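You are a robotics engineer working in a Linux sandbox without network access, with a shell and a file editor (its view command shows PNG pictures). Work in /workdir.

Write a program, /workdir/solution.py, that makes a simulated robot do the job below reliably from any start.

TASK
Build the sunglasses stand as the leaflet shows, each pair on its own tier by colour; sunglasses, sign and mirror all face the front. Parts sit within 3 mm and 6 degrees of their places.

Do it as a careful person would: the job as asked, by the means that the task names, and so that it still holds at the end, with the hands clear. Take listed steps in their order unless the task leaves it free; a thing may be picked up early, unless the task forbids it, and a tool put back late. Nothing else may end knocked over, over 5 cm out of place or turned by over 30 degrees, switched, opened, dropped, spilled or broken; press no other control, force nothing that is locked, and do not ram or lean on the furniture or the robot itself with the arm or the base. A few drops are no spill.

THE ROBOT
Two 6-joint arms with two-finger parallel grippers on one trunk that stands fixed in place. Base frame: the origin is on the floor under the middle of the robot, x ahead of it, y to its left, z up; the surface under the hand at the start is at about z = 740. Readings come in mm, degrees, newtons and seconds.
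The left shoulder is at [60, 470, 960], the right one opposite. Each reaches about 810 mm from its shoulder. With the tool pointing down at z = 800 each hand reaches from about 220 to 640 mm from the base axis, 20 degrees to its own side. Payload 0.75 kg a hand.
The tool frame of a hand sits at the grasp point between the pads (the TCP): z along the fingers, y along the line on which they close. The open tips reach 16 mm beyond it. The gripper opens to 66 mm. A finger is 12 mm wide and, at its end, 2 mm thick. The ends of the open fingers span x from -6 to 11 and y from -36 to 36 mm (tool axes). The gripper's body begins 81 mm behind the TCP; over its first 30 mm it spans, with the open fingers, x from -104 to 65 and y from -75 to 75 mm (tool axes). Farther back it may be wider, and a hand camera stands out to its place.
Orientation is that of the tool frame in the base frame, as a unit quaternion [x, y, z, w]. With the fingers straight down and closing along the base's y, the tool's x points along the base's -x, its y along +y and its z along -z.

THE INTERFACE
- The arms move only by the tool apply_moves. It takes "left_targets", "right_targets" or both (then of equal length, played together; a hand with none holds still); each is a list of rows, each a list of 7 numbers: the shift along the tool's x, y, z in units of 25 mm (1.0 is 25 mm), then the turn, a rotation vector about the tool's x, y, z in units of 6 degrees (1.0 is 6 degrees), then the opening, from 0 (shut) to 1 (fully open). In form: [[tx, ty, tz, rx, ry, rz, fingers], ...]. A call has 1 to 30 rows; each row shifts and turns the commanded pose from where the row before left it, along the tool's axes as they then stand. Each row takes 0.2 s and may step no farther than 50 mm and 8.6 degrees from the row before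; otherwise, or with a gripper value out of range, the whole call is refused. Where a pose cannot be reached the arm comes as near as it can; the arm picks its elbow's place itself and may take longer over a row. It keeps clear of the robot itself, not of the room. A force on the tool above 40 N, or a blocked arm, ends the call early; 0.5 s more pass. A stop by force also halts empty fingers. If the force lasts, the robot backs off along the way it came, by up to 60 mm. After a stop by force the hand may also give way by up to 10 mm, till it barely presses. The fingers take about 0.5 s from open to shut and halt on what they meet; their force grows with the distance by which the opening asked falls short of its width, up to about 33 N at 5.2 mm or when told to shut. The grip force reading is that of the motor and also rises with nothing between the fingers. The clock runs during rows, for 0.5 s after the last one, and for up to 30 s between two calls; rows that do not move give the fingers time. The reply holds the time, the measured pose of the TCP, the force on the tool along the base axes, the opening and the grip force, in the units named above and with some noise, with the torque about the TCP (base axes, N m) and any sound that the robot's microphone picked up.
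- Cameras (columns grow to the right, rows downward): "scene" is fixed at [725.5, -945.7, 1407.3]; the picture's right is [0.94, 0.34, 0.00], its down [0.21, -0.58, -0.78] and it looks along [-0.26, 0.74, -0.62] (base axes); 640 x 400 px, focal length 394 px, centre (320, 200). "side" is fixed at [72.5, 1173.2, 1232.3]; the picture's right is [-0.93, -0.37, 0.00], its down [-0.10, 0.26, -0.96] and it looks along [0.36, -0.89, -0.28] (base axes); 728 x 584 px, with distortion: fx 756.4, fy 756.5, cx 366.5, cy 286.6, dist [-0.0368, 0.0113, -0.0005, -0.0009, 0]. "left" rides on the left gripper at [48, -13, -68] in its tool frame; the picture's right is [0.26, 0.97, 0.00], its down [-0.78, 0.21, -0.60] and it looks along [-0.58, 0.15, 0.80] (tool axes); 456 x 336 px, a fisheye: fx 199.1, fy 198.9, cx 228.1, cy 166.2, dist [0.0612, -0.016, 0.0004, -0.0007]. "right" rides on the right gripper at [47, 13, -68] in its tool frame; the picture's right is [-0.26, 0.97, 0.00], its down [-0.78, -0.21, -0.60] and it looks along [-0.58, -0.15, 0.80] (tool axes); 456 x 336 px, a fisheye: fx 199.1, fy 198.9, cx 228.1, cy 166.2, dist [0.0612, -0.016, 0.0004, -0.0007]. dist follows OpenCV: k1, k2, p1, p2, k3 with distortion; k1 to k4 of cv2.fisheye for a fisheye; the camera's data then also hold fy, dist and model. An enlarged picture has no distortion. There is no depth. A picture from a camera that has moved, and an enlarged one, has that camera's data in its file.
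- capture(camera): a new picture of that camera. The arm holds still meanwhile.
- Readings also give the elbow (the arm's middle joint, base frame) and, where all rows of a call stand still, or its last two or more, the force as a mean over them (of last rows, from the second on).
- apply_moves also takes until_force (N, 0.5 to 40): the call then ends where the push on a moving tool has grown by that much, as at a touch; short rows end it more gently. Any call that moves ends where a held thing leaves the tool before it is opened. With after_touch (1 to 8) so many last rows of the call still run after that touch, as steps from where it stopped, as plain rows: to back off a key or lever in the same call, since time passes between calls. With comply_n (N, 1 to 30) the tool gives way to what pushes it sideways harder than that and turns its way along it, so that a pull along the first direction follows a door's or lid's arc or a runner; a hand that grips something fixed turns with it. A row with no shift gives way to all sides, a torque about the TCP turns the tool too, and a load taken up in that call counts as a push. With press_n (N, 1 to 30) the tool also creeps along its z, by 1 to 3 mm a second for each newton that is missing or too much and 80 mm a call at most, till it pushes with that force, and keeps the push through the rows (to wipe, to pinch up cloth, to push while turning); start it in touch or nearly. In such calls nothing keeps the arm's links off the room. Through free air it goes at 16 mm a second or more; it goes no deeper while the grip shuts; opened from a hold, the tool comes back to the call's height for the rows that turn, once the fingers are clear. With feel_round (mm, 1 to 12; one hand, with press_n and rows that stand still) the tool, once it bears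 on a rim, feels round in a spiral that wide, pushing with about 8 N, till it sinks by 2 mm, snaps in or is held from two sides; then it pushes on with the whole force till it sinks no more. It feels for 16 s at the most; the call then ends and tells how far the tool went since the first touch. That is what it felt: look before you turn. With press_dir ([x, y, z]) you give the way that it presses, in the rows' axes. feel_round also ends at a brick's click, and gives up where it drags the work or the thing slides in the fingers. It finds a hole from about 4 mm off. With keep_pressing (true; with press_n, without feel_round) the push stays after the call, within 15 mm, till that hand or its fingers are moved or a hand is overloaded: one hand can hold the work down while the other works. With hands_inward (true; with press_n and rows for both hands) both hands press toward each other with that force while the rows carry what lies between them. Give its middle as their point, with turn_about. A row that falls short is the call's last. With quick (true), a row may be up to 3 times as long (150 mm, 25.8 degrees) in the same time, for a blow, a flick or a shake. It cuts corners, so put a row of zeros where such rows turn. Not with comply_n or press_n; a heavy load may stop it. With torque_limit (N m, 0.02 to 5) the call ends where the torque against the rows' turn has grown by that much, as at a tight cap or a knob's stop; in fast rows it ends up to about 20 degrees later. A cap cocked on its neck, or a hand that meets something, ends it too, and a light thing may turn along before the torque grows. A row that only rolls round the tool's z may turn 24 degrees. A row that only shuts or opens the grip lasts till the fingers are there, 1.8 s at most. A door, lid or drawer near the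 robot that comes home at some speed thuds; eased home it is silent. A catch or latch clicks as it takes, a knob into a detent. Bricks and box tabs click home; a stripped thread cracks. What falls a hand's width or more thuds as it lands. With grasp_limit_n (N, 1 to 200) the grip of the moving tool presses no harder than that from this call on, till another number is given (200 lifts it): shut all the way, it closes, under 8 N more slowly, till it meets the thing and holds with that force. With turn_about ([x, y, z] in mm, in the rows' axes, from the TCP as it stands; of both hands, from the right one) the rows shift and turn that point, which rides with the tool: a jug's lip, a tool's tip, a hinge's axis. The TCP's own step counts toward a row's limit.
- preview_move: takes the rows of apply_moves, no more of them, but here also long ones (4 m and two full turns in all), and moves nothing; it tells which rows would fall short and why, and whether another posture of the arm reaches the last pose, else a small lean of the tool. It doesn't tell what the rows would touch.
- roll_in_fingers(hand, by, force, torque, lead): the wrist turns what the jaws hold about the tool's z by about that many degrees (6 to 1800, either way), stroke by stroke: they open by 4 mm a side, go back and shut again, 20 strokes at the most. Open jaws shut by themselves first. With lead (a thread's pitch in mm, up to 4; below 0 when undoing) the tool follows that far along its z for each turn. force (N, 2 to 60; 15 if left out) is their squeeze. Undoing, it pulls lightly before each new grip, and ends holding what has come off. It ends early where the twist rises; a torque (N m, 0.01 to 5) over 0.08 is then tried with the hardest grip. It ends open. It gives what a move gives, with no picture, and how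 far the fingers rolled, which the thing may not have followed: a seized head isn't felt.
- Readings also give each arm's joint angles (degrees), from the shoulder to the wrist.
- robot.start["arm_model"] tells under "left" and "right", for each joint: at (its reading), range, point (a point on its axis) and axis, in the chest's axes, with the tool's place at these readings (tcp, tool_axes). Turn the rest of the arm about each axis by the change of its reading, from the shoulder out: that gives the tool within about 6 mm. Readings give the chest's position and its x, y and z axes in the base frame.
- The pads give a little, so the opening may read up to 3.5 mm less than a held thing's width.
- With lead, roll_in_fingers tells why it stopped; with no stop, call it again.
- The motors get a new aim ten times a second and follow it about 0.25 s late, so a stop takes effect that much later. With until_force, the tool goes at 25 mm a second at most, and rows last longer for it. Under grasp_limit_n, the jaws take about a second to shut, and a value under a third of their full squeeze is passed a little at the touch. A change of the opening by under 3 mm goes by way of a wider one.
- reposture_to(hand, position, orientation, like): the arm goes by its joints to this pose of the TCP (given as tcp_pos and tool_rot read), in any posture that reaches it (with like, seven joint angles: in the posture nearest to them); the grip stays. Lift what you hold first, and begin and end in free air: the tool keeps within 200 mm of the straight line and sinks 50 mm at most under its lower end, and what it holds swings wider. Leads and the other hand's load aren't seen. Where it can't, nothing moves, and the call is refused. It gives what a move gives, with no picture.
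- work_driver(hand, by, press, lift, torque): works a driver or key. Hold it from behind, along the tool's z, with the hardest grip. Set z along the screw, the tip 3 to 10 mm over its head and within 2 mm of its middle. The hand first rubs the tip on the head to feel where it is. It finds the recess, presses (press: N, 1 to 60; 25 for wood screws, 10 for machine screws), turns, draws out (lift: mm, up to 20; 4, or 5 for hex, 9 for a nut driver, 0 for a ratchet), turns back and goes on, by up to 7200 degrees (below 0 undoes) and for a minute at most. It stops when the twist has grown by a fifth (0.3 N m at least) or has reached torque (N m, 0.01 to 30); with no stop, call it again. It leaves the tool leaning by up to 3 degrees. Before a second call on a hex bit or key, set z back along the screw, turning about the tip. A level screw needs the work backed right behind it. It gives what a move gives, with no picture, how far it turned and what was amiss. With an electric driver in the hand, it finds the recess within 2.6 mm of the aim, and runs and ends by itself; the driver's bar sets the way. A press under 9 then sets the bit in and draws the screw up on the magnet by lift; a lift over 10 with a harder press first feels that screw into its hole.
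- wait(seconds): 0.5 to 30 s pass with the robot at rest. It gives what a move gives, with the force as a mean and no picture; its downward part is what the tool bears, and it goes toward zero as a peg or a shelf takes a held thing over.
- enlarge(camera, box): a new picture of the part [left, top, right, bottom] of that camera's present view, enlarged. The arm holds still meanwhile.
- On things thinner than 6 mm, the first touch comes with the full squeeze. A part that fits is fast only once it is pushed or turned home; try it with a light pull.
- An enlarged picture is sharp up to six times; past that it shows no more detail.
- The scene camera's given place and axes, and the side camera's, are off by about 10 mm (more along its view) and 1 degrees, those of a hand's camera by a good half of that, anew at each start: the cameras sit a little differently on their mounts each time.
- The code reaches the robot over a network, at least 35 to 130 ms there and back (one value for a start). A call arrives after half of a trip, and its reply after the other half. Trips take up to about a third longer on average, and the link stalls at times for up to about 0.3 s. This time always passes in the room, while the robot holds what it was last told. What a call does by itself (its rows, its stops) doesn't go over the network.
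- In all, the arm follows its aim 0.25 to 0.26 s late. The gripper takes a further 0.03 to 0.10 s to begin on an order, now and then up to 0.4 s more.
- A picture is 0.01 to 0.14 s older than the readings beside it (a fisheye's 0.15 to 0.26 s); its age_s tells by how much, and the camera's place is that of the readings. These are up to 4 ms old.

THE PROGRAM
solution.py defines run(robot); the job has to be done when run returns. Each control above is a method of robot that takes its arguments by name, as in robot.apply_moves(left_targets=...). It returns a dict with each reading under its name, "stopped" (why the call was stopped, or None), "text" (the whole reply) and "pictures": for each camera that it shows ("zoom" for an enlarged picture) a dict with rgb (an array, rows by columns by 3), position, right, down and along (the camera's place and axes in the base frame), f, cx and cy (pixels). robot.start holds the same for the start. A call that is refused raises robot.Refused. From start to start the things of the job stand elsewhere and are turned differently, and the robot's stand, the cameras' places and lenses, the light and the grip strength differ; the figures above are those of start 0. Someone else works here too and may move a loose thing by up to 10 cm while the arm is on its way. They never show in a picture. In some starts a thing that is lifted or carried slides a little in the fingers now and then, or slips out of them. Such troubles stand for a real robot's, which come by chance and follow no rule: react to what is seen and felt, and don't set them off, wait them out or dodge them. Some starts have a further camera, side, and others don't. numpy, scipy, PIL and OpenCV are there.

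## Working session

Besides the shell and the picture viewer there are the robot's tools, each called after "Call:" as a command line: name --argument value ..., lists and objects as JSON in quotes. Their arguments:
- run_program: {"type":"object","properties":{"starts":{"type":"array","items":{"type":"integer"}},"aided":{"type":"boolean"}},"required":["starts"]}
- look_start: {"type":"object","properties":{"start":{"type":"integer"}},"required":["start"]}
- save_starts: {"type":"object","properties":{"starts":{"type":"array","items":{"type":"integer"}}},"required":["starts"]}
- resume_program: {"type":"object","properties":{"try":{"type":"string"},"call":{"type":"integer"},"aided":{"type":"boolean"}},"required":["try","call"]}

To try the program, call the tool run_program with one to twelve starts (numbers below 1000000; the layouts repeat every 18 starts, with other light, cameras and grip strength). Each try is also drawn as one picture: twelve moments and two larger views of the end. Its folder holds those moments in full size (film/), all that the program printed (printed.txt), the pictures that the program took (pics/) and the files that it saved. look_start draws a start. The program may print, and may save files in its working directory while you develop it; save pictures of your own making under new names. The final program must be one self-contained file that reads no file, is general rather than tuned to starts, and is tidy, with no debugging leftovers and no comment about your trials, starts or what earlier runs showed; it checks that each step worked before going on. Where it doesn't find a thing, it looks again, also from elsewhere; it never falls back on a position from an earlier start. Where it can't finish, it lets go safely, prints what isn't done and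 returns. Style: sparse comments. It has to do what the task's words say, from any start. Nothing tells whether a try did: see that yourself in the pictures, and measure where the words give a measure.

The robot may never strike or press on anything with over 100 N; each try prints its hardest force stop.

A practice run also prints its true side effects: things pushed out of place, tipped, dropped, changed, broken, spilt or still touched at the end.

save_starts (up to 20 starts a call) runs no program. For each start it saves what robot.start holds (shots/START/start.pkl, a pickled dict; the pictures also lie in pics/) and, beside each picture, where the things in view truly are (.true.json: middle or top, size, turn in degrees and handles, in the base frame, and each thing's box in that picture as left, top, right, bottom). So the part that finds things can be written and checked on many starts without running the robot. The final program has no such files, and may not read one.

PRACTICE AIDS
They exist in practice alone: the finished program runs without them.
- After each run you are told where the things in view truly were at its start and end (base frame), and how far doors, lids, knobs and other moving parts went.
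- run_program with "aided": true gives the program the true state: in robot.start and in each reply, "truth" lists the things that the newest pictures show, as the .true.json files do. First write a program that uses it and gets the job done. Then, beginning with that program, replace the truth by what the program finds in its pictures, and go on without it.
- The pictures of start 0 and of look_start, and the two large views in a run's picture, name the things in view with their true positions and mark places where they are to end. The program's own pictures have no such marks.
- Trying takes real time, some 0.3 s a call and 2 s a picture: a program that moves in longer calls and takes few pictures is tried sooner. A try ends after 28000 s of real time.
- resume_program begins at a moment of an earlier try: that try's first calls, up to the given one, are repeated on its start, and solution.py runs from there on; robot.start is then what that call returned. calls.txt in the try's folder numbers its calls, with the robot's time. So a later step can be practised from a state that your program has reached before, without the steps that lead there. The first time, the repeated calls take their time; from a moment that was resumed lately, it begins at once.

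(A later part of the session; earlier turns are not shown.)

Call:
run_program --starts '[204,205,206,207,208,209,210,211,212,213]'

```text
start 204: the program ran to its end; ended at 1082 s after 637 calls; force stops 0; side effects: none; picture: runs/035_start204/film.png
truly, at the start (base frame, mm): stand plinth middle [466.0, -90.0, 777.0], turned -1.0 degrees; tier beam middle [411.0, -246.0, 752.0], turned -91.0 degrees; grooved bar middle [582.0, -186.0, 747.0], turned -89.0 degrees; temple bar middle [715.0, -421.0, 748.0], turned 10.0 degrees; show sunglasses middle [346.0, 261.0, 762.0], turned -113.0 degrees; stand post middle [605.0, 79.0, 786.0], turned -52.0 degrees; tier beam middle [726.0, -235.0, 752.0], turned 1.0 degrees; grooved bar middle [491.0, -472.0, 747.0], turned 106.0 degrees; temple bar middle [581.0, -475.0, 748.0], turned -82.0 degrees; show sunglasses middle [368.0, 54.0, 761.0], turned -80.0 degrees; stand post middle [334.0, -66.0, 786.0], turned -79.0 degrees; tier beam middle [349.0, -471.0, 752.0], turned -176.0 degrees; grooved bar middle [644.0, -300.0, 747.0], turned -96.0 degrees; temple bar middle [703.0, -526.0, 748.0], turned 26.0 degrees; show sunglasses middle [505.0, 133.0, 763.0], turned -124.0 degrees; stand post middle [325.0, -186.0, 786.0], turned 43.0 degrees
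truly, at the end (base frame, mm): stand plinth middle [339.0, -23.0, 777.0], turned -2.0 degrees; tier beam middle [339.0, 4.0, 866.0], turned -2.0 degrees; grooved bar middle [338.0, -61.0, 873.0], turned 178.0 degrees; temple bar middle [341.0, 69.0, 952.0], turned 0.0 degrees; show sunglasses middle [339.0, -60.0, 820.0], turned -1.0 degrees; stand post middle [340.0, 4.0, 1002.0], turned -2.0 degrees; tier beam middle [340.0, 4.0, 944.0], turned -1.0 degrees; grooved bar middle [339.0, -61.0, 795.0], turned -2.0 degrees; temple bar middle [341.0, 68.0, 796.0], turned -1.0 degrees; show sunglasses middle [338.0, -60.0, 897.0], turned -1.0 degrees; stand post middle [340.0, 4.0, 924.0], turned 179.0 degrees; tier beam middle [340.0, 4.0, 788.0], turned 179.0 degrees; grooved bar middle [339.0, -61.0, 951.0], turned -2.0 degrees; temple bar middle [341.0, 69.0, 874.0], turned -1.0 degrees; show sunglasses middle [340.0, -61.0, 977.0], turned -2.0 degrees; stand post middle [339.0, 3.0, 846.0], turned 178.0 degrees

start 205: the program ran to its end; ended at 616 s after 344 calls; force stops 0; side effects: none; picture: runs/035_start205/film.png
truly, at the start (base frame, mm): stand plinth middle [631.0, -99.0, 777.0], turned 0.0 degrees; tier beam middle [372.0, -220.0, 752.0], turned 117.0 degrees; grooved bar middle [505.0, -247.0, 747.0], turned -95.0 degrees; temple bar middle [474.0, -511.0, 748.0], turned -86.0 degrees; show sunglasses middle [316.0, 268.0, 762.0], turned -91.0 degrees; stand post middle [386.0, -18.0, 786.0], turned -110.0 degrees; tier beam middle [373.0, -322.0, 752.0], turned -91.0 degrees; grooved bar middle [680.0, -246.0, 747.0], turned 167.0 degrees; temple bar middle [545.0, -482.0, 748.0], turned -84.0 degrees; show sunglasses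 middle [290.0, 37.0, 761.0], turned -95.0 degrees; stand post middle [315.0, -115.0, 786.0], turned -159.0 degrees; tier beam middle [371.0, -382.0, 752.0], turned -100.0 degrees; grooved bar middle [732.0, -401.0, 747.0], turned 123.0 degrees; temple bar middle [593.0, -470.0, 748.0], turned -90.0 degrees; show sunglasses middle [441.0, 94.0, 763.0], turned -78.0 degrees; stand post middle [518.0, -110.0, 786.0], turned -57.0 degrees
truly, at the end (base frame, mm): stand plinth middle [329.0, -37.0, 777.0], turned -1.0 degrees; tier beam middle [372.0, -220.0, 752.0], turned 117.0 degrees; grooved bar middle [505.0, -247.0, 747.0], turned -95.0 degrees; temple bar middle [474.0, -511.0, 748.0], turned -86.0 degrees; show sunglasses middle [316.0, 268.0, 762.0], turned -91.0 degrees; stand post middle [384.0, -612.0, 786.0], turned -83.0 degrees; tier beam middle [373.0, -322.0, 752.0], turned -91.0 degrees; grooved bar middle [680.0, -246.0, 747.0], turned 167.0 degrees; temple bar middle [545.0, -482.0, 748.0], turned -84.0 degrees; show sunglasses middle [301.0, -630.0, 761.0], turned -81.0 degrees; stand post middle [600.0, -310.0, 786.0], turned 65.0 degrees; tier beam middle [371.0, -382.0, 752.0], turned -100.0 degrees; grooved bar middle [732.0, -401.0, 747.0], turned 123.0 degrees; temple bar middle [593.0, -470.0, 748.0], turned -90.0 degrees; show sunglasses middle [513.0, 292.0, 763.0], turned 73.0 degrees; stand post middle [602.0, -627.0, 786.0], turned -63.0 degrees
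Not done: not found: mirror. Still to fit: beam, temple bar, grooved bar, yellow sunglasses, post, beam, temple bar, grooved bar, teal sunglasses, post, beam, temple bar, grooved bar, pink sunglasses, post, cap, mirror.

start 206: the program ran to its end; ended at 977 s after 625 calls; force stops 0; side effects: none; picture: runs/035_start206/film.png
truly, at the start (base frame, mm): stand plinth middle [494.0, -95.0, 777.0], turned -176.0 degrees; tier beam middle [362.0, -255.0, 752.0], turned -90.0 degrees; grooved bar middle [319.0, -543.0, 747.0], turned 175.0 degrees; temple bar middle [453.0, -523.0, 748.0], turned 86.0 degrees; show sunglasses middle [334.0, 280.0, 762.0], turned -87.0 degrees; stand post middle [525.0, 82.0, 786.0], turned 18.0 degrees; tier beam middle [343.0, -309.0, 752.0], turned 92.0 degrees; grooved bar middle [339.0, -169.0, 747.0], turned -8.0 degrees; temple bar middle [551.0, -475.0, 748.0], turned -120.0 degrees; show sunglasses middle [290.0, 56.0, 761.0], turned -80.0 degrees; stand post middle [356.0, 51.0, 786.0], turned -37.0 degrees; tier beam middle [367.0, -373.0, 752.0], turned -84.0 degrees; grooved bar middle [648.0, -117.0, 747.0], turned 142.0 degrees; temple bar middle [719.0, -310.0, 748.0], turned 79.0 degrees; show sunglasses middle [482.0, 100.0, 763.0], turned -86.0 degrees; stand post middle [315.0, -448.0, 786.0], turned -160.0 degrees
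truly, at the end (base frame, mm): stand plinth middle [328.0, -108.0, 777.0], turned -177.0 degrees; tier beam middle [330.0, -134.0, 944.0], turned -177.0 degrees; grooved bar middle [326.0, -69.0, 873.0], turned 4.0 degrees; temple bar middle [334.0, -199.0, 796.0], turned -176.0 degrees; show sunglasses middle [325.0, -70.0, 820.0], turned -176.0 degrees; stand post middle [330.0, -134.0, 1002.0], turned 3.0 degrees; tier beam middle [330.0, -133.0, 866.0], turned 4.0 degrees; grooved bar middle [325.0, -69.0, 795.0], turned -176.0 degrees; temple bar middle [334.0, -198.0, 874.0], turned 3.0 degrees; show sunglasses middle [327.0, -69.0, 897.0], turned -177.0 degrees; stand post middle [330.0, -134.0, 924.0], turned -177.0 degrees; tier beam middle [330.0, -134.0, 788.0], turned 4.0 degrees; grooved bar middle [327.0, -69.0, 951.0], turned 3.0 degrees; temple bar middle [334.0, -198.0, 952.0], turned -177.0 degrees; show sunglasses middle [328.0, -70.0, 977.0], turned -177.0 degrees; stand post middle [330.0, -134.0, 846.0], turned -177.0 degrees

start 207: the program ran to its end; ended at 1124 s after 675 calls; force stops 0; side effects: none; picture: runs/035_start207/film.png
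truly, at the start (base frame, mm): stand plinth middle [577.0, 122.0, 777.0], turned -5.0 degrees; tier beam middle [353.0, -58.0, 752.0], turned -92.0 degrees; grooved bar middle [432.0, 80.0, 747.0], turned 1.0 degrees; temple bar middle [433.0, -279.0, 748.0], turned 123.0 degrees; show sunglasses middle [298.0, 454.0, 762.0], turned -87.0 degrees; stand post middle [404.0, 168.0, 786.0], turned -15.0 degrees; tier beam middle [366.0, -119.0, 752.0], turned -93.0 degrees; grooved bar middle [535.0, -68.0, 747.0], turned -57.0 degrees; temple bar middle [538.0, -395.0, 748.0], turned -2.0 degrees; show sunglasses middle [289.0, 289.0, 761.0], turned -101.0 degrees; stand post middle [607.0, 332.0, 786.0], turned 134.0 degrees; tier beam middle [362.0, -171.0, 752.0], turned -90.0 degrees; grooved bar middle [619.0, -71.0, 747.0], turned 90.0 degrees; temple bar middle [698.0, -132.0, 748.0], turned -114.0 degrees; show sunglasses middle [444.0, 289.0, 763.0], turned -89.0 degrees; stand post middle [318.0, 22.0, 786.0], turned -161.0 degrees
truly, at the end (base frame, mm): stand plinth middle [577.0, 122.0, 777.0], turned -5.0 degrees; tier beam middle [579.0, 148.0, 788.0], turned -5.0 degrees; grooved bar middle [573.0, 83.0, 873.0], turned 175.0 degrees; temple bar middle [585.0, 212.0, 874.0], turned 175.0 degrees; show sunglasses middle [574.0, 83.0, 820.0], turned -6.0 degrees; stand post middle [579.0, 148.0, 846.0], turned 174.0 degrees; tier beam middle [579.0, 147.0, 866.0], turned -5.0 degrees; grooved bar middle [573.0, 83.0, 795.0], turned -6.0 degrees; temple bar middle [585.0, 212.0, 796.0], turned -5.0 degrees; show sunglasses middle [574.0, 83.0, 897.0], turned -6.0 degrees; stand post middle [579.0, 148.0, 924.0], turned 175.0 degrees; tier beam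 middle [580.0, 148.0, 944.0], turned -5.0 degrees; grooved bar middle [573.0, 83.0, 951.0], turned 175.0 degrees; temple bar middle [585.0, 212.0, 952.0], turned -5.0 degrees; show sunglasses middle [574.0, 83.0, 977.0], turned -6.0 degrees; stand post middle [579.0, 147.0, 1002.0], turned -6.0 degrees
Setback: the temple bar is not where it was

start 208: the program ran to its end; ended at 1150 s after 722 calls; force stops 0; side effects: none; picture: runs/035_start208/film.png
truly, at the start (base frame, mm): stand plinth middle [446.0, -86.0, 777.0], turned 87.0 degrees; tier beam middle [322.0, -506.0, 752.0], turned 133.0 degrees; grooved bar middle [617.0, 12.0, 747.0], turned -88.0 degrees; temple bar middle [449.0, -490.0, 748.0], turned -79.0 degrees; show sunglasses middle [459.0, 312.0, 762.0], turned -119.0 degrees; stand post middle [519.0, 113.0, 786.0], turned 148.0 degrees; tier beam middle [354.0, -302.0, 752.0], turned -93.0 degrees; grooved bar middle [378.0, -217.0, 747.0], turned -151.0 degrees; temple bar middle [522.0, -430.0, 748.0], turned -99.0 degrees; show sunglasses middle [307.0, 133.0, 761.0], turned -98.0 degrees; stand post middle [609.0, -156.0, 786.0], turned 87.0 degrees; tier beam middle [344.0, -360.0, 752.0], turned -82.0 degrees; grooved bar middle [535.0, -242.0, 747.0], turned 57.0 degrees; temple bar middle [733.0, -438.0, 748.0], turned 72.0 degrees; show sunglasses middle [446.0, 115.0, 763.0], turned -98.0 degrees; stand post middle [300.0, -138.0, 786.0], turned -74.0 degrees
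truly, at the end (base frame, mm): stand plinth middle [446.0, -86.0, 777.0], turned 87.0 degrees; tier beam middle [420.0, -84.0, 944.0], turned -93.0 degrees; grooved bar middle [485.0, -87.0, 951.0], turned -93.0 degrees; temple bar middle [355.0, -82.0, 796.0], turned 87.0 degrees; show sunglasses middle [484.0, -89.0, 820.0], turned 87.0 degrees; stand post middle [420.0, -85.0, 1002.0], turned 87.0 degrees; tier beam middle [421.0, -85.0, 866.0], turned -92.0 degrees; grooved bar middle [486.0, -87.0, 873.0], turned -93.0 degrees; temple bar middle [356.0, -82.0, 874.0], turned -92.0 degrees; show sunglasses middle [487.0, -87.0, 897.0], turned 88.0 degrees; stand post middle [420.0, -85.0, 924.0], turned 87.0 degrees; tier beam middle [420.0, -85.0, 788.0], turned -93.0 degrees; grooved bar middle [485.0, -89.0, 795.0], turned -93.0 degrees; temple bar middle [355.0, -81.0, 952.0], turned 88.0 degrees; show sunglasses middle [484.0, -86.0, 977.0], turned 88.0 degrees; stand post middle [420.0, -85.0, 846.0], turned -93.0 degrees
Setback: the temple bar does not show in the hand
Setback: the fingers missed the mirror

start 209: the program ran to its end; ended at 1180 s after 715 calls; force stops 0; side effects: none; picture: runs/035_start209/film.png
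truly, at the start (base frame, mm): stand plinth middle [499.0, 6.0, 777.0], turned -5.0 degrees; tier beam middle [347.0, -131.0, 752.0], turned 95.0 degrees; grooved bar middle [507.0, -197.0, 747.0], turned -83.0 degrees; temple bar middle [666.0, -130.0, 748.0], turned 54.0 degrees; show sunglasses middle [358.0, 385.0, 762.0], turned -103.0 degrees; stand post middle [352.0, 83.0, 786.0], turned 33.0 degrees; tier beam middle [371.0, -211.0, 752.0], turned -90.0 degrees; grooved bar middle [740.0, -292.0, 747.0], turned -159.0 degrees; temple bar middle [533.0, -405.0, 748.0], turned -98.0 degrees; show sunglasses middle [344.0, 206.0, 761.0], turned -109.0 degrees; stand post middle [382.0, 14.0, 786.0], turned -33.0 degrees; tier beam middle [357.0, -265.0, 752.0], turned -92.0 degrees; grooved bar middle [329.0, -371.0, 747.0], turned 29.0 degrees; temple bar middle [750.0, -377.0, 748.0], turned -3.0 degrees; show sunglasses middle [499.0, 196.0, 763.0], turned -90.0 degrees; stand post middle [284.0, 45.0, 786.0], turned -11.0 degrees
truly, at the end (base frame, mm): stand plinth middle [363.0, -18.0, 777.0], turned -7.0 degrees; tier beam middle [366.0, 8.0, 788.0], turned 174.0 degrees; grooved bar middle [360.0, -56.0, 795.0], turned -6.0 degrees; temple bar middle [375.0, 73.0, 874.0], turned 175.0 degrees; show sunglasses middle [359.0, -55.0, 820.0], turned -6.0 degrees; stand post middle [367.0, 9.0, 1002.0], turned -6.0 degrees; tier beam middle [366.0, 9.0, 866.0], turned 173.0 degrees; grooved bar middle [360.0, -56.0, 951.0], turned 173.0 degrees; temple bar middle [374.0, 72.0, 796.0], turned 174.0 degrees; show sunglasses middle [358.0, -55.0, 897.0], turned -7.0 degrees; stand post middle [366.0, 8.0, 924.0], turned -6.0 degrees; tier beam middle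 [366.0, 9.0, 944.0], turned 175.0 degrees; grooved bar middle [358.0, -56.0, 873.0], turned 173.0 degrees; temple bar middle [373.0, 73.0, 952.0], turned 175.0 degrees; show sunglasses middle [361.0, -57.0, 977.0], turned -7.0 degrees; stand post middle [366.0, 8.0, 846.0], turned 172.0 degrees

start 210: the program ran to its end; ended at 1101 s after 727 calls; force stops 0; side effects: none; picture: runs/035_start210/film.png
truly, at the start (base frame, mm): stand plinth middle [438.0, 26.0, 777.0], turned 86.0 degrees; tier beam middle [400.0, -105.0, 752.0], turned -109.0 degrees; grooved bar middle [557.0, -194.0, 747.0], turned 118.0 degrees; temple bar middle [485.0, -370.0, 748.0], turned -90.0 degrees; show sunglasses middle [299.0, 370.0, 762.0], turned -118.0 degrees; stand post middle [393.0, 345.0, 786.0], turned 103.0 degrees; tier beam middle [364.0, -203.0, 752.0], turned -80.0 degrees; grooved bar middle [689.0, -271.0, 747.0], turned -149.0 degrees; temple bar middle [549.0, -370.0, 748.0], turned -88.0 degrees; show sunglasses middle [303.0, 149.0, 761.0], turned -83.0 degrees; stand post middle [578.0, -75.0, 786.0], turned -132.0 degrees; tier beam middle [343.0, -377.0, 752.0], turned 168.0 degrees; grooved bar middle [600.0, 65.0, 747.0], turned 46.0 degrees; temple bar middle [658.0, -405.0, 748.0], turned -45.0 degrees; show sunglasses middle [449.0, 186.0, 763.0], turned -90.0 degrees; stand post middle [281.0, -66.0, 786.0], turned 25.0 degrees
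truly, at the end (base frame, mm): stand plinth middle [348.0, 56.0, 777.0], turned 88.0 degrees; tier beam middle [322.0, 58.0, 788.0], turned -92.0 degrees; grooved bar middle [388.0, 56.0, 795.0], turned 89.0 degrees; temple bar middle [257.0, 61.0, 874.0], turned -92.0 degrees; show sunglasses middle [389.0, 55.0, 820.0], turned 90.0 degrees; stand post middle [322.0, 58.0, 846.0], turned 88.0 degrees; tier beam middle [322.0, 58.0, 944.0], turned 88.0 degrees; grooved bar middle [386.0, 55.0, 873.0], turned -92.0 degrees; temple bar middle [258.0, 60.0, 796.0], turned -91.0 degrees; show sunglasses middle [385.0, 53.0, 897.0], turned 88.0 degrees; stand post middle [322.0, 58.0, 1002.0], turned -92.0 degrees; tier beam middle [322.0, 58.0, 866.0], turned -92.0 degrees; grooved bar middle [387.0, 55.0, 951.0], turned -92.0 degrees; temple bar middle [257.0, 61.0, 952.0], turned 87.0 degrees; show sunglasses middle [387.0, 54.0, 977.0], turned 88.0 degrees; stand post middle [322.0, 58.0, 924.0], turned -92.0 degrees
Setback: the post has slid in the fingers

start 211: the program ran to its end; ended at 1199 s after 752 calls; force stops 0; side effects: none; picture: runs/035_start211/film.png
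truly, at the start (base frame, mm): stand plinth middle [494.0, -28.0, 777.0], turned -2.0 degrees; tier beam middle [362.0, -163.0, 752.0], turned -86.0 degrees; grooved bar middle [688.0, -167.0, 747.0], turned -4.0 degrees; temple bar middle [468.0, -372.0, 748.0], turned -81.0 degrees; show sunglasses middle [359.0, 379.0, 762.0], turned -94.0 degrees; stand post middle [348.0, 187.0, 786.0], turned -98.0 degrees; tier beam middle [358.0, -234.0, 752.0], turned -86.0 degrees; grooved bar middle [412.0, -381.0, 747.0], turned -86.0 degrees; temple bar middle [543.0, -406.0, 748.0], turned -89.0 degrees; show sunglasses middle [281.0, 193.0, 761.0], turned -102.0 degrees; stand post middle [637.0, -60.0, 786.0], turned 47.0 degrees; tier beam middle [324.0, -364.0, 752.0], turned 151.0 degrees; grooved bar middle [518.0, -211.0, 747.0], turned -97.0 degrees; temple bar middle [709.0, -346.0, 748.0], turned 177.0 degrees; show sunglasses middle [460.0, 150.0, 763.0], turned -81.0 degrees; stand post middle [337.0, 1.0, 786.0], turned 174.0 degrees
truly, at the end (base frame, mm): stand plinth middle [340.0, -30.0, 777.0], turned -3.0 degrees; tier beam middle [342.0, -3.0, 866.0], turned 177.0 degrees; grooved bar middle [340.0, -69.0, 951.0], turned -4.0 degrees; temple bar middle [345.0, 62.0, 874.0], turned -3.0 degrees; show sunglasses middle [339.0, -67.0, 820.0], turned -4.0 degrees; stand post middle [342.0, -3.0, 846.0], turned 177.0 degrees; tier beam middle [342.0, -3.0, 788.0], turned -3.0 degrees; grooved bar middle [338.0, -68.0, 795.0], turned 176.0 degrees; temple bar middle [345.0, 61.0, 796.0], turned 177.0 degrees; show sunglasses middle [338.0, -66.0, 897.0], turned -4.0 degrees; stand post middle [343.0, -4.0, 1002.0], turned -3.0 degrees; tier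 beam middle [343.0, -4.0, 944.0], turned -3.0 degrees; grooved bar middle [339.0, -67.0, 873.0], turned 177.0 degrees; temple bar middle [346.0, 61.0, 952.0], turned 178.0 degrees; show sunglasses middle [341.0, -69.0, 977.0], turned -3.0 degrees; stand post middle [342.0, -4.0, 924.0], turned -3.0 degrees
Setback: out of the left arm's reach
Setback: out of the left arm's reach

start 212: the program ran to its end; ended at 960 s after 590 calls; force stops 0; side effects: none; picture: runs/035_start212/film.png
truly, at the start (base frame, mm): stand plinth middle [432.0, -35.0, 777.0], turned -100.0 degrees; tier beam middle [346.0, -163.0, 752.0], turned -89.0 degrees; grooved bar middle [608.0, -142.0, 747.0], turned 155.0 degrees; temple bar middle [490.0, -351.0, 748.0], turned -96.0 degrees; show sunglasses middle [323.0, 400.0, 762.0], turned -104.0 degrees; stand post middle [289.0, 28.0, 786.0], turned 11.0 degrees; tier beam middle [388.0, -223.0, 752.0], turned -88.0 degrees; grooved bar middle [660.0, -223.0, 747.0], turned 178.0 degrees; temple bar middle [544.0, -389.0, 748.0], turned -93.0 degrees; show sunglasses middle [291.0, 219.0, 761.0], turned -115.0 degrees; stand post middle [397.0, 157.0, 786.0], turned -44.0 degrees; tier beam middle [321.0, -335.0, 752.0], turned -25.0 degrees; grooved bar middle [722.0, -434.0, 747.0], turned -105.0 degrees; temple bar middle [613.0, -386.0, 748.0], turned -99.0 degrees; show sunglasses middle [499.0, 191.0, 763.0], turned -114.0 degrees; stand post middle [602.0, -53.0, 786.0], turned -6.0 degrees
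truly, at the end (base frame, mm): stand plinth middle [432.0, -35.0, 777.0], turned -101.0 degrees; tier beam middle [457.0, -40.0, 866.0], turned -101.0 degrees; grooved bar middle [394.0, -28.0, 795.0], turned -101.0 degrees; temple bar middle [520.0, -51.0, 952.0], turned -100.0 degrees; show sunglasses middle [394.0, -28.0, 820.0], turned -101.0 degrees; stand post middle [456.0, -39.0, 1002.0], turned 79.0 degrees; tier beam middle [457.0, -40.0, 788.0], turned -101.0 degrees; grooved bar middle [393.0, -27.0, 873.0], turned -101.0 degrees; temple bar middle [521.0, -52.0, 796.0], turned -101.0 degrees; show sunglasses middle [394.0, -27.0, 897.0], turned -100.0 degrees; stand post middle [457.0, -39.0, 924.0], turned 79.0 degrees; tier beam middle [456.0, -40.0, 944.0], turned -101.0 degrees; grooved bar middle [393.0, -28.0, 951.0], turned -101.0 degrees; temple bar middle [521.0, -52.0, 874.0], turned -102.0 degrees; show sunglasses middle [392.0, -28.0, 977.0], turned -101.0 degrees; stand post middle [457.0, -39.0, 846.0], turned -101.0 degrees

start 213: the program ran to its end; ended at 1135 s after 684 calls; force stops 0; side effects: none; picture: runs/035_start213/film.png
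truly, at the start (base frame, mm): stand plinth middle [611.0, -65.0, 777.0], turned -93.0 degrees; tier beam middle [372.0, -266.0, 752.0], turned -93.0 degrees; grooved bar middle [425.0, -529.0, 747.0], turned 103.0 degrees; temple bar middle [607.0, -469.0, 748.0], turned -81.0 degrees; show sunglasses middle [302.0, 249.0, 762.0], turned -66.0 degrees; stand post middle [423.0, 63.0, 786.0], turned 99.0 degrees; tier beam middle [359.0, -171.0, 752.0], turned 65.0 degrees; grooved bar middle [707.0, -465.0, 747.0], turned -126.0 degrees; temple bar middle [677.0, -318.0, 748.0], turned 1.0 degrees; show sunglasses middle [332.0, 66.0, 761.0], turned -75.0 degrees; stand post middle [478.0, -54.0, 786.0], turned -124.0 degrees; tier beam middle [398.0, -317.0, 752.0], turned -90.0 degrees; grooved bar middle [690.0, -220.0, 747.0], turned 32.0 degrees; temple bar middle [522.0, -339.0, 748.0], turned -88.0 degrees; show sunglasses middle [488.0, 62.0, 763.0], turned -84.0 degrees; stand post middle [543.0, 94.0, 786.0], turned -166.0 degrees
truly, at the end (base frame, mm): stand plinth middle [346.0, 22.0, 777.0], turned -95.0 degrees; tier beam middle [372.0, 20.0, 866.0], turned 83.0 degrees; grooved bar middle [308.0, 27.0, 795.0], turned 84.0 degrees; temple bar middle [436.0, 12.0, 796.0], turned -96.0 degrees; show sunglasses middle [307.0, 26.0, 820.0], turned -95.0 degrees; stand post middle [372.0, 20.0, 924.0], turned 84.0 degrees; tier beam middle [372.0, 20.0, 788.0], turned 84.0 degrees; grooved bar middle [308.0, 27.0, 951.0], turned -96.0 degrees; temple bar middle [437.0, 13.0, 952.0], turned 84.0 degrees; show sunglasses middle [307.0, 26.0, 897.0], turned -95.0 degrees; stand post middle [372.0, 20.0, 846.0], turned 84.0 degrees; tier beam middle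 [372.0, 20.0, 944.0], turned 84.0 degrees; grooved bar middle [308.0, 28.0, 873.0], turned 85.0 degrees; temple bar middle [437.0, 13.0, 874.0], turned 83.0 degrees; show sunglasses middle [308.0, 27.0, 977.0], turned -96.0 degrees; stand post middle [372.0, 20.0, 1002.0], turned -96.0 degrees
Setback: the fingers missed the plinth
Setback: the pink sunglasses is not where it was
Setback: the pink sunglasses is not where it was
```

```bash
cd /workdir; cat runs/035_start205/printed.txt; grep -n -E "GRASP|RESULT|TROUBLE|SITE|PARK|PASS|BLOCK|DRAW|IDENT|HOLDER|forget|CHECKP|held|STAND" runs/035_start205/log.txt | cut -c1-200 | tail -50; tail -40 runs/035_start205/log.txt | cut -c1-220
```

```text
Not done: not found: mirror. Still to fit: beam, temple bar, grooved bar, yellow sunglasses, post, beam, temple bar, grooved bar, teal sunglasses, post, beam, temple bar, grooved bar, pink sunglasses, post, cap, mirror.
37: 103 CHECKPOINT 40 start
38: 106 HOLDER inf 15.809187490543927 -20.0 [-6.2 -6.1]
39: 106 GRASP sign left 21 [614.8 263.6 758. ] tilt 9.0 skew 0 at [ 0.  0. 19.]
47: 145 SITE [330. -38.] -0.7568797251046373 730.0740115853789
48: 145 GRASP post right 28 [ 315.6 -117.8  740. ] tilt 0.0 skew 0 at [ 0.  0. 40.]
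54: 160   held [-0.4 -0.  -0.3 -0.2  0.2  0.1]
55: 161 PARK post [ 597.5 -315.4] 11 199.0 -294.0
60: 171 GRASP pink sunglasses left 15 [443.9  92.  740. ] tilt 0.0 skew 0 at [ 0.  0. 31.]
66: 182   held [-0.8  0.1 -2.4 -0.   1.2 -0.2]
67: 183 PARK pink sunglasses [517.1 288.9] 13 53.0 396.0
72: 193 GRASP teal sunglasses right 44 [291.1  35.5 740.1] tilt 0.0 skew 0 at [ 0.  0. 29.]
78: 203   held [-0.4 -0.1 -1.2 -0.1  0.5  0.1]
79: 204 PARK teal sunglasses [ 297.3 -632.8] 19 6.0 -541.0
84: 215 GRASP post right 84 [387.2 -20.6 739.9] tilt 0.0 skew 0 at [ 0.  0. 40.]
90: 224   held [-0.2 -0.  -0.3  0.1 -0.1 -0.1]
91: 225 PARK post [ 383.  -616.9] 16 81.0 -602.0
96: 237 GRASP post right 83 [ 519.  -113.7  740. ] tilt -9.0 skew 0 at [ 0.  0. 40.]
102: 246   held [-0.1 -0.  -0.7 -0.   0.1 -0.1]
103: 247 PARK post [ 597.8 -633. ] 16 96.0 -611.0
108: 258 GRASP plinth right 68 [ 632.7 -104.5  740. ] tilt -45.0 skew 0 at [ 0. 26. 62.]
116: 283 SITE [330.5 -39.5] -1.5688092226452601 512.4273422858158
117: 284 CHECKPOINT 151 sign
118: 284 GRASP sign left 105 [615.1 264.5 758. ] tilt 45.0 skew 0 at [31.  0. 17.]
124: 296   forget mirror [642.5 222.7 758.1]
127: 297   held [-1.1 -0.  -0.4  0.  -0.  -0. ]
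128: 297 PASS sign left 26 gap 19.0 [482.  -13.1 918.1] at [ 0.  0. 19.]
151: 328 CHECKPOINT 180 enter
165: 342   RESULT sign True 0.85 0.84 [ 0.  -0.5 -0.2 -0.2 -0.4  0.1]
 503   tried mirror[ 456. -592.][0.25 0.26 0.62] mirror[714. 154.][0.34 0.18 0.90]
 508 L109 r plinth[0.65 0.56 1.00 n500 s0.8] sign[0.78 0.73 0.97 n222 s0.6] gbar[0.70 0.64 0.91 n391 s0.7] beam[0.46 0.46 0.96 n299 s0.6] !holder[0.23 0.22 0.58 n228 s1.5] yellow[0.59 0.54 0.38 n500 s1.7] !pink[0.00 0.00
 509   found 
 509   tried mirror[678. 272.][0.28 0.25 0.15] mirror[613. 189.][0.38 0.32 0.90] mirror[748. 381.][0.40 0.28 0.89] mirror[693. 405.][0.31 0.21 0.91] mirror[684. 391.][0.32 0.27 0.87] mirror[745. 375.][0.39 0.24 0.88] mir
 514 L110 l plinth[0.67 0.57 0.95 n429 s0.8] yellow[0.63 0.61 0.66 n461 s0.4] sign[0.74 0.58 0.68 n106 s1.3] pink[0.63 0.62 0.76 n258 s1.1] beam[0.46 0.45 0.85 n255 s0.8] gbar[0.52 0.48 0.84 n257 s0.1] beam[0.45 0.44 0.9
 515   found 
 515   tried 
 519 L111 l pink[0.69 0.67 0.77 n500 s1.1] yellow[0.69 0.62 0.84 n500 s0.9]
 519   found 
 519   tried 
 527 L112 r sign[0.62 0.53 0.88 n214 s0.5] plinth[0.68 0.62 0.99 n500 s0.8] beam[0.58 0.44 0.99 n500 s0.4] yellow[0.39 0.38 0.40 n358 s1.0] !pink[0.00 0.00 0.00 n0 s0.0] !holder[0.20 0.21 0.53 n265 s0.7]
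 528   found 
 528   tried mirror[655. 220.][0.38 0.36 0.18] mirror[639. 193.][0.38 0.36 0.17] mirror[593. 186.][0.30 0.30 0.81] mirror[733. 384.][0.27 0.19 0.92] mirror[727. 371.][0.31 0.21 0.96] mirror[742. 393.][0.30 0.25 0.91] mir
 531 L113 r gbar[0.66 0.53 0.89 n435 s0.3] post[0.57 0.45 0.96 n297 s0.2] gbar[0.69 0.67 0.93 n500 s0.7] gbar[0.63 0.51 0.90 n460 s0.6] tbar[0.69 0.59 0.94 n175 s0.5] !leaflet[0.82 0.51 0.96 n12 s0.6] !holder[0.20 0.21 0
 532   found 
 532   tried 
 534 L114 r gbar[0.66 0.58 0.86 n489 s0.4] beam[0.54 0.45 0.94 n500 s1.2] post[0.58 0.56 0.96 n290 s0.2] beam[0.60 0.48 0.98 n500 s0.6] beam[0.54 0.54 0.99 n369 s0.7] gbar[0.56 0.50 0.87 n305 s0.5] sign[0.55 0.39 0.73 n1
 534   found 
 534   tried 
 537 L115 r beam[0.54 0.51 0.92 n500 s0.4] beam[0.55 0.44 0.99 n500 s0.3] !sign[0.30 0.22 0.53 n222 s0.8] beam[0.54 0.46 0.99 n500 s0.4] gbar[0.62 0.56 0.91 n486 s0.3] plinth[0.70 0.58 0.92 n494 s0.8] cap[0.78 0.67 0.99 
 537   found 
 537   tried 
 540 L116 r tbar[0.72 0.67 0.92 n412 s0.7] gbar[0.62 0.59 0.89 n442 s0.4] tbar[0.71 0.66 0.94 n442 s0.9] post[0.56 0.54 0.94 n299 s0.3] gbar[0.56 0.52 0.84 n323 s0.6] post[0.71 0.60 0.97 n93 s0.6] gbar[0.67 0.65 0.89 n27
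 540   found 
 540   tried 
 543 L117 r tbar[0.66 0.51 0.90 n423 s0.6] tbar[0.66 0.50 0.92 n450 s0.7] tbar[0.64 0.51 0.90 n412 s0.5] beam[0.53 0.48 0.98 n500 s1.3] cap[0.74 0.66 0.99 n245 s1.2] beam[0.51 0.50 0.98 n455 s1.0] post[0.71 0.58 0.98 n14
 543   found 
 543   tried 
 546 L118 r beam[0.54 0.38 0.91 n500 s0.6] cap[0.75 0.69 1.00 n245 s0.5] beam[0.55 0.42 0.93 n500 s0.3] tbar[0.65 0.51 0.93 n406 s0.7] post[0.64 0.60 0.92 n307 s0.3] teal[0.58 0.49 0.86 n472 s1.6] beam[0.43 0.41 0.85 n45
 546   found 
 546   tried 
 550 L119 r post[0.65 0.60 0.96 n302 s0.4] tbar[0.66 0.43 0.92 n449 s0.7] tbar[0.66 0.45 0.95 n397 s0.7] tbar[0.72 0.57 0.98 n148 s0.9] gbar[0.64 0.60 0.83 n442 s0.4]
 550   found 
 550   tried 
 552 L120 r tbar[0.69 0.63 0.94 n412 s0.7] post[0.66 0.60 0.92 n256 s0.5] post[0.63 0.59 0.98 n242 s0.3] tbar[0.66 0.55 0.93 n423 s0.5] teal[0.66 0.57 0.87 n500 s1.3] tbar[0.59 0.42 0.90 n449 s0.8] cap[0.76 0.71 1.00 n24
 552   found 
 552   tried 
 556 L121 r teal[0.64 0.59 0.68 n500 s0.7] post[0.68 0.56 0.98 n277 s0.7] cap[0.76 0.58 0.99 n243 s0.6] tbar[0.63 0.53 0.92 n450 s0.7] tbar[0.59 0.56 0.89 n181 s0.5] post[0.70 0.66 0.94 n99 s0.2]
 556   found 
 556   tried 
```

View /workdir/runs/035_start205/film.png

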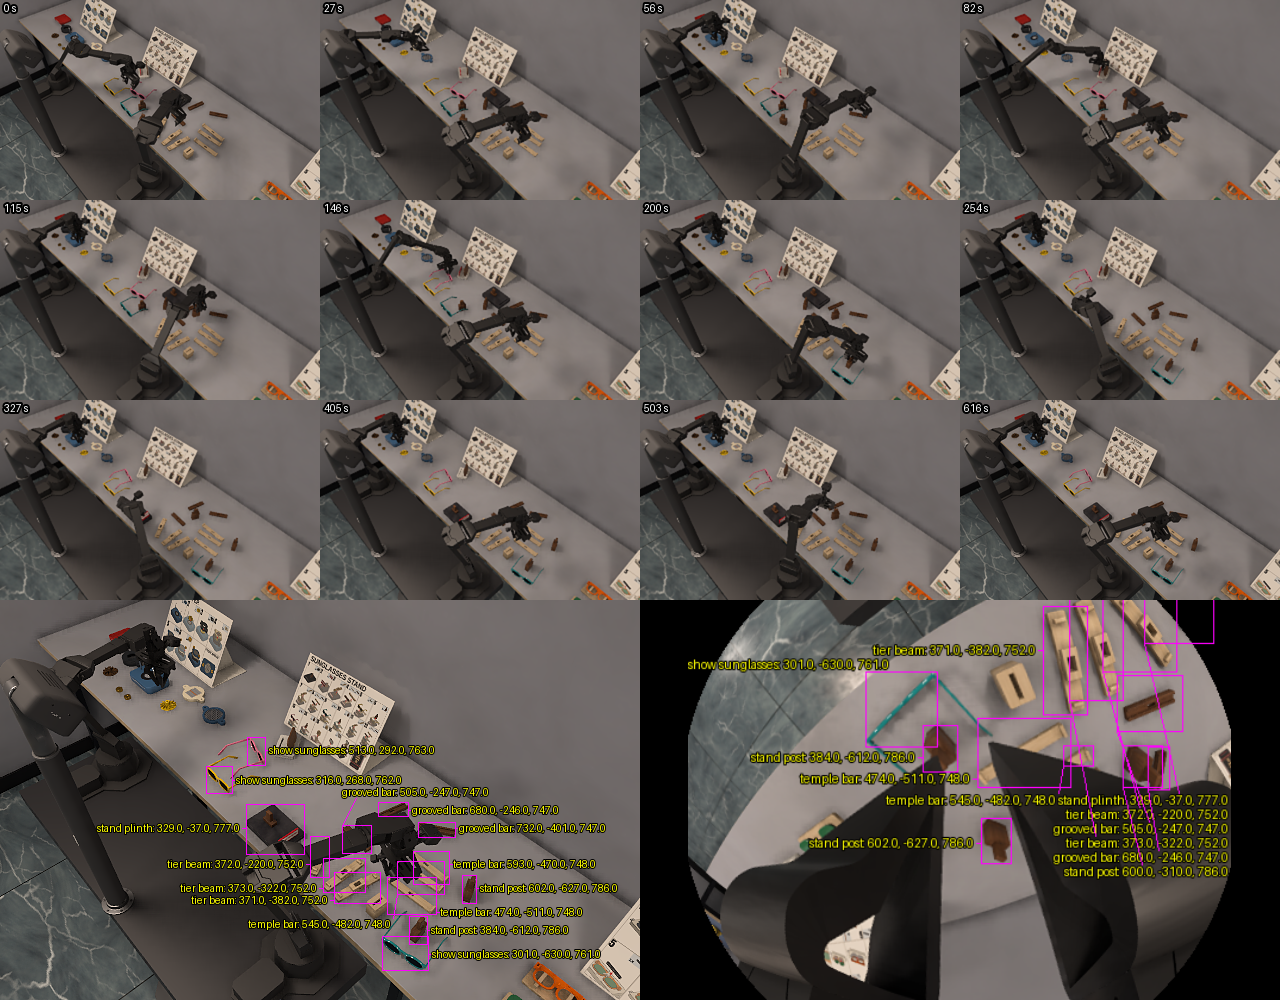

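```bash
cd /workdir; cat src/h_cell.py
```

```text
from g_plan import *  #D
import dbg  #D

# ---------------------------------------------------------------- looking and moving

RESTS = {kind: SHAPES[kind].rests() for kind in PINCHES if kind != "plinth"}
MOVABLE = set(RESTS) - set(SLOTS)
SLID = np.array([2.1, 0.35, 2.1, 1, 3.5, 0.9])


def in_workspace(xy):
    return (abs(xy - [540, -60]) < [340, 720]).all(1)


def frame(arm, target, half):
    """The corners of a square round the target that faces the arm's camera."""
    return target + half * lattice((-1, 1), (-1, 1), (0,)) @ arm.camera()[:3, :3].T


class Cell(World):
    """The two arms at the table: they look, find things and move without touching them."""

    def __init__(self, robot):
        super().__init__([Arm(robot, "right"), Arm(robot, "left")])
        self.lost, self.drawn, self.unsure, self.bounds, self.setbacks = [], set(), [], None, 0
        for arm in self.arms:
            arm.home = arm.ik(pose((310, arm.side * 540, 1040), pointing(arm.side * 15, 0)))

    def obstacles(self, *but, more=(), **others):
        things = [(part.shape, part.T) for part in self.parts if not part.hand and part not in but]
        return Obstacles(things + [*more], **others)

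    def hand(self, arm):
        return spheres(max(arm.opening, arm.width), arm, arm.held and (arm.held.shape, arm.held.T))

    def other(self, arm):
        return self.arms[arm is self.arms[0]]

    def travel(self, arm, goal, alone=True):
        """Takes an arm to a posture by a free way; unless both are to work together, the other makes room."""
        other = self.other(arm)
        if alone and abs(other.q - other.home).max() > 5:
            self.travel(other, other.home, False)
        if arm.adrift:
            arm.anchor()
        path = route(arm, goal, self.obstacles(balls=limb(other, other.q, self.hand(other))), self.hand(arm))
        if not path:
            raise Trouble("no free way for the %s arm" % arm.name)
        if arm.move(path):
            raise Trouble("the %s arm was stopped on its way" % arm.name)

    def reach(self, arm, T, pace=0.5, push=None, partly=False):
        """Moves the tool to the pose T in a straight line or, with partly, as far that way as it can go."""
        here = arm.tool()
        way = twist(inv(here) @ T)
        n = 1 + int(max(norm(way[:3]) / (6 if partly else 12), norm(way[3:]) / 4))
        q, ease = reachable(arm, np.array([here @ nudge(way * (i + 1) / n) for i in range(n)]))
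        q = q[np.minimum.accumulate(ease) > (-5 if partly else -9)]
        if len(q) < n and not partly:
            raise Trouble("out of the %s arm's reach" % arm.name)
        if len(q) and arm.move(q[(len(q) + 1) % 2::2] if partly else q, pace, push):
            raise Trouble("the %s arm was stopped" % arm.name)

    def lift(self, arm, height, pace=0.5):
        self.reach(arm, raised(arm.tool(), height), pace, partly=True)

    def look(self, arm, points, *first):
        """Takes a picture of these points and refines the poses of the known parts in it; tells which fitted."""
        pic = arm.zoom(points)
        self.age(arm)
        middle, fits, absent = np.mean(points, 0), {}, []
        nearest = sorted(self.parts, key=lambda p: norm(app(p.where(), p.shape.centre) - middle))
        for part in [*first, *(p for p in nearest if p not in first and p.hand in (None, arm))]:
            cam = app(self.predict(arm, part)[0], part.shape.edges[::9, :3])
            if len(fits) < 7 and (pic.inside(pic.project(cam)) & (cam[:, 2] > 15)).mean() > 0.25 * (part not in first):
                fits[part] = fit = self.track(arm, pic, part)
                plain = fit.expected > 0.5 and np.median(cam[:, 2]) < 430 and part.kind not in ("holder", "leaflet")
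                if plain and not (fit.good or part.built or part.hand) and fit.score < 0.3 and fit.fill < 0.75:
                    absent.append(part)
        dbg.looked(self, arm, pic, fits)  #D
        for part in absent:
            self.forget(part)
        if any(self.missing(kind) for kind in SHAPES):
            self.discover(arm, pic)
        return [part for part, fit in fits.items() if fit.good]

    def track(self, arm, pic, part):
        """Fits a part where it should be, and also a little farther off if it is held or may have been moved."""
        fit = self.fit(arm, pic, part)
        if part.hand or (not fit.good and not part.built and fit.expected > 0.4):
            before = self.cov.copy()
            slid = SLID * (np.array([3, 1, 3, 1, 3, 1]) if fit.weakest < 0.2 else 1) if fit.good else 3 * SLID
            self.blur([part], slid if part.hand else on_table(9, 7))
            wider = self.fit(arm, pic, part)
            better = wider.score * wider.n > 1.02 * fit.score * fit.n + 2 and wider.strain < 3
            if wider.good and (better if fit.good else wider.score > 0.42):
                dbg.log("  wider", part.kind, fit.good and twist(inv(fit.T) @ wider.T), "%.2f %d" % (fit.score, fit.n))  #D
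                fit = wider
            else:
                self.cov = before
        if fit.good:
            self.absorb(arm, part, fit)
        if part.kind in SLOTS and fit.score > 0.45 and fit.facing < -0.3 and not (part.hand or part.built):
            dbg.log("  flip", part.kind)  #D
            self.tie(part, part, HALF_TURN, on_table(0.5, 0.5))
        return fit

    def forget(self, part):
        dbg.log("  forget", part.kind, part.where()[:3, 3])  #D
        if part in self.parts:
            self.lost.append(part.where()[:3, 3])
            self.parts.remove(part)
        if part.hand:
            part.hand.held = None

    def view(self, target, distance, slope=0, skip=0, arms=None):
        """Takes the better placed arm to where it sees the target; tells which, or None."""
        obstacles = self.obstacles()
        options = [(cost + 15 * (arm.side * target[1] < 0) + 40 * bool(arm.held), arm, q) for arm in arms or self.arms
                   for cost, q in itertools.islice(viewpoints(arm, target, distance, obstacles, self.hand(arm), slope),
                                                   skip, skip + 1)]
        if not options:
            return None
        _, arm, q = min(options, key=lambda option: option[0])
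        self.travel(arm, q)
        return arm

    def scan(self, target, distance=330, slope=0, skip=0, span=0.58):
        arm = self.view(target, distance, slope, skip)
        if arm:
            self.look(arm, frame(arm, target, span * distance))

    def discover(self, arm, pic):
        """Looks for missing parts: upright at first, and lying in any way once something has been lost."""
        wanted = [(kind, rest) for kind in SHAPES if self.missing(kind) and kind != "holder"
                  for rest in [pose((0, 0, HOLDER_TOP * (kind in SLOTS))), *RESTS.get(kind, []) * bool(self.lost)]]
        found = self.search(arm, pic, wanted, in_workspace, PROPPED * bool(self.lost))
        for part in [part for part in found if part.kind in SLOTS and part.T[2, 2] > 0.9][:1]:
            self.place_holder(part)
        self.unsure += [part for part in found if self.lost and part.kind in RESTS
                        and not (part.kind in SLOTS and part.T[2, 2] > 0.9)]
        dbg.found(self, arm, pic, found)  #D

    def identify(self, part):
        """Looks from several sides which way up a part lies that may have fallen, and whether it lies flat."""
        kind, shape, size = part.kind, part.shape, part.shape.high - part.shape.low
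        flipped = [part.T @ pose(shape.centre, R) @ pose(-shape.centre) for R in Rotation.create_group("O").as_matrix()
                   if abs(abs(R @ size) - size).max() < 3 and (shape.period == 360 or R[0].sum() > 0)]

        def height(T):
            return app(T, shape.corners)[:, 2].min() - TABLE

        def alike(rest, T):
            up = max(rest[2, :3] @ T[2, :3], (rest @ HALF_TURN)[2, :3] @ T[2, :3] * (shape.period == 180))
            return up > 0.9 and abs(rest[2, 2] - T[2, 2]) < 0.4
        poses = [lying(T, rest) for T in flipped for rest in (np.eye(4), *RESTS[kind]) if alike(rest, T)]
        level = np.arange(len(poses) + len(flipped)) < len(poses)
        poses += [raised(T, max(-height(T), 0)) for T in flipped]
        doubts = [on_table(7, 5) + PROPPED * (not flat) for flat in level]
        evidence, scores = np.zeros((2, len(poses)))
        for slope, skip in ((15, 0), (50, 1), (40, 4)):
            if not (arm := self.view(app(part.T, shape.centre), 130 + shape.radius, slope, skip)):
                continue
            pic = arm.zoom(app(part.T, shape.corners), 0.08)
            self.age(arm)
            self.parts.remove(part)
            for i, T in enumerate(poses):
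                root = adjoint(inv(T) @ pose(app(T, shape.centre))) * doubts[i]
                fit = self.fit(arm, pic, Part(kind, shape, T, None), root @ root.T)
                if fit.good and height(arm.camera() @ fit.T) > -3.5:
                    poses[i], doubts[i] = arm.camera() @ fit.T, 0.4 * doubts[i]
                    evidence[i] += (fit.score - 0.2) * fit.fill * np.sqrt(fit.extent) * (1 if level[i] else 0.9)
                    scores[i] = max(scores[i], fit.score)
            self.parts.append(part)
            best = evidence.argmax()
            self.put(part, poses[best], doubts[best] + 1)
            dbg.looked(self, arm, pic, {part: self.fit(arm, pic, part)})  #D
        dbg.log("IDENTIFY", kind, evidence, level.sum(), scores.round(2).tolist(), part.T[2])  #D
        rest = max(np.eye(4), *RESTS[kind], key=lambda rest: rest[2, :3] @ part.T[2, :3])
        if scores.max() < 0.42:
            self.forget(part)
        elif rest[2, :3] @ part.T[2, :3] > 0.998:
            self.put(part, lying(part.T, rest), on_table(3, 2))
        else:
            self.put(part, raised(part.T, max(-height(part.T), 0)), np.array([3, 3, 2, 2, 2, 2]))

    def the(self, kind):
        return next((part for part in self.parts if part.kind == kind), None)

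    def place_holder(self, part):
        """The holder stands under the sign or the mirror, with the other of the two in its second slot."""
        holder = self.the("holder") or self.add("holder", part.T, np.ones(6))
        self.tie(holder, part, inv(SLOTS[part.kind]), on_table(0.5, 0.5))
        for kind in set(SLOTS) - {part.kind} - self.drawn:
            self.tie(self.the(kind) or self.add(kind, part.T, np.ones(6)), holder, SLOTS[kind], on_table(0.5, 0.5))

    def calibrate(self, arm):
        """Looks at the fingers, half shut and open; against a poor background, again from elsewhere."""
        for turn in (0, 20, -20):
            seen = []
            for opening in (24, OPEN):
                arm.jaws(opening)
                seen.append(self.locate_camera(arm, arm.enlarge([120, 60, 336, 276])))
            dbg.log("MOUNT", arm.name, seen, arm.cal[MOUNT])  #D
            if all(seen):
                return
            self.travel(arm, arm.home + [turn, 0, 0, 0, 0, 0])

    def survey(self):
        for arm in self.arms:
            self.calibrate(arm)
        for x, y in [(360, 330), (380, 110), (560, 110), (560, 350)]:
            self.scan(np.array([x, y, TABLE + 15]))
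        for y in (240, 450, 0, -250, -500):
            if self.missing("leaflet"):
                self.scan(np.array([740, y, TABLE + 130]), 500, 65, span=0.7)
        for x, y in [(560, -110), (360, -130), (350, -350), (370, -550), (530, -520), (520, -320), (690, -520),
                     (690, -310), (690, -110)]:
            self.scan(np.array([x, y, TABLE + 15]))
        for part in [part for part in self.parts if part.score < 0.55 and part.kind in MOVABLE]:
            if part in self.parts and any(self.missing(kind) for kind in RESTS):
                self.parts.remove(part)  # it may have been taken for a part like it
                self.scan(part.T[:3, 3], 290)
        self.find_missing()
        self.mark_bounds()

    def mark_bounds(self):
        """The table's edge and other people's things may lie just beyond the stretch that the kit is laid out on."""
        corners = np.vstack([app(part.T, part.shape.corners)[:, :2] for part in self.parts if part.kind in PINCHES])
        self.bounds = corners.min(0) - [5, 150], corners.max(0) + [50, 110]

    def within(self, points):
        """How far inside these bounds each row of points lies."""
        return np.minimum(points[..., :2] - self.bounds[0], self.bounds[1] - points[..., :2]).min((-2, -1))

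    def find_missing(self):
        """Looks for what is missing, first near where it was lost, then all over and from other sides."""
        spots = lattice((330, 490, 650), range(450, -601, -175), (TABLE + 15,))
        near = np.r_[self.lost[-1][:2] if self.lost else (400, 500), TABLE + 15]
        spots = sorted(spots, key=lambda spot: norm(spot - near))
        ways = ((330, 0, 0), (300, 40, 1), (420, 50, 2))
        looks = [(spot, *way) for some in ([near], spots[:4], spots[4:]) for way in ways for spot in some]
        for look in looks:
            while self.unsure:
                if (part := self.unsure.pop()) in self.parts and not (part.hand or part.built):
                    self.identify(part)
            if not any(self.missing(kind) for kind in SHAPES):
                return
            self.scan(*look)
```

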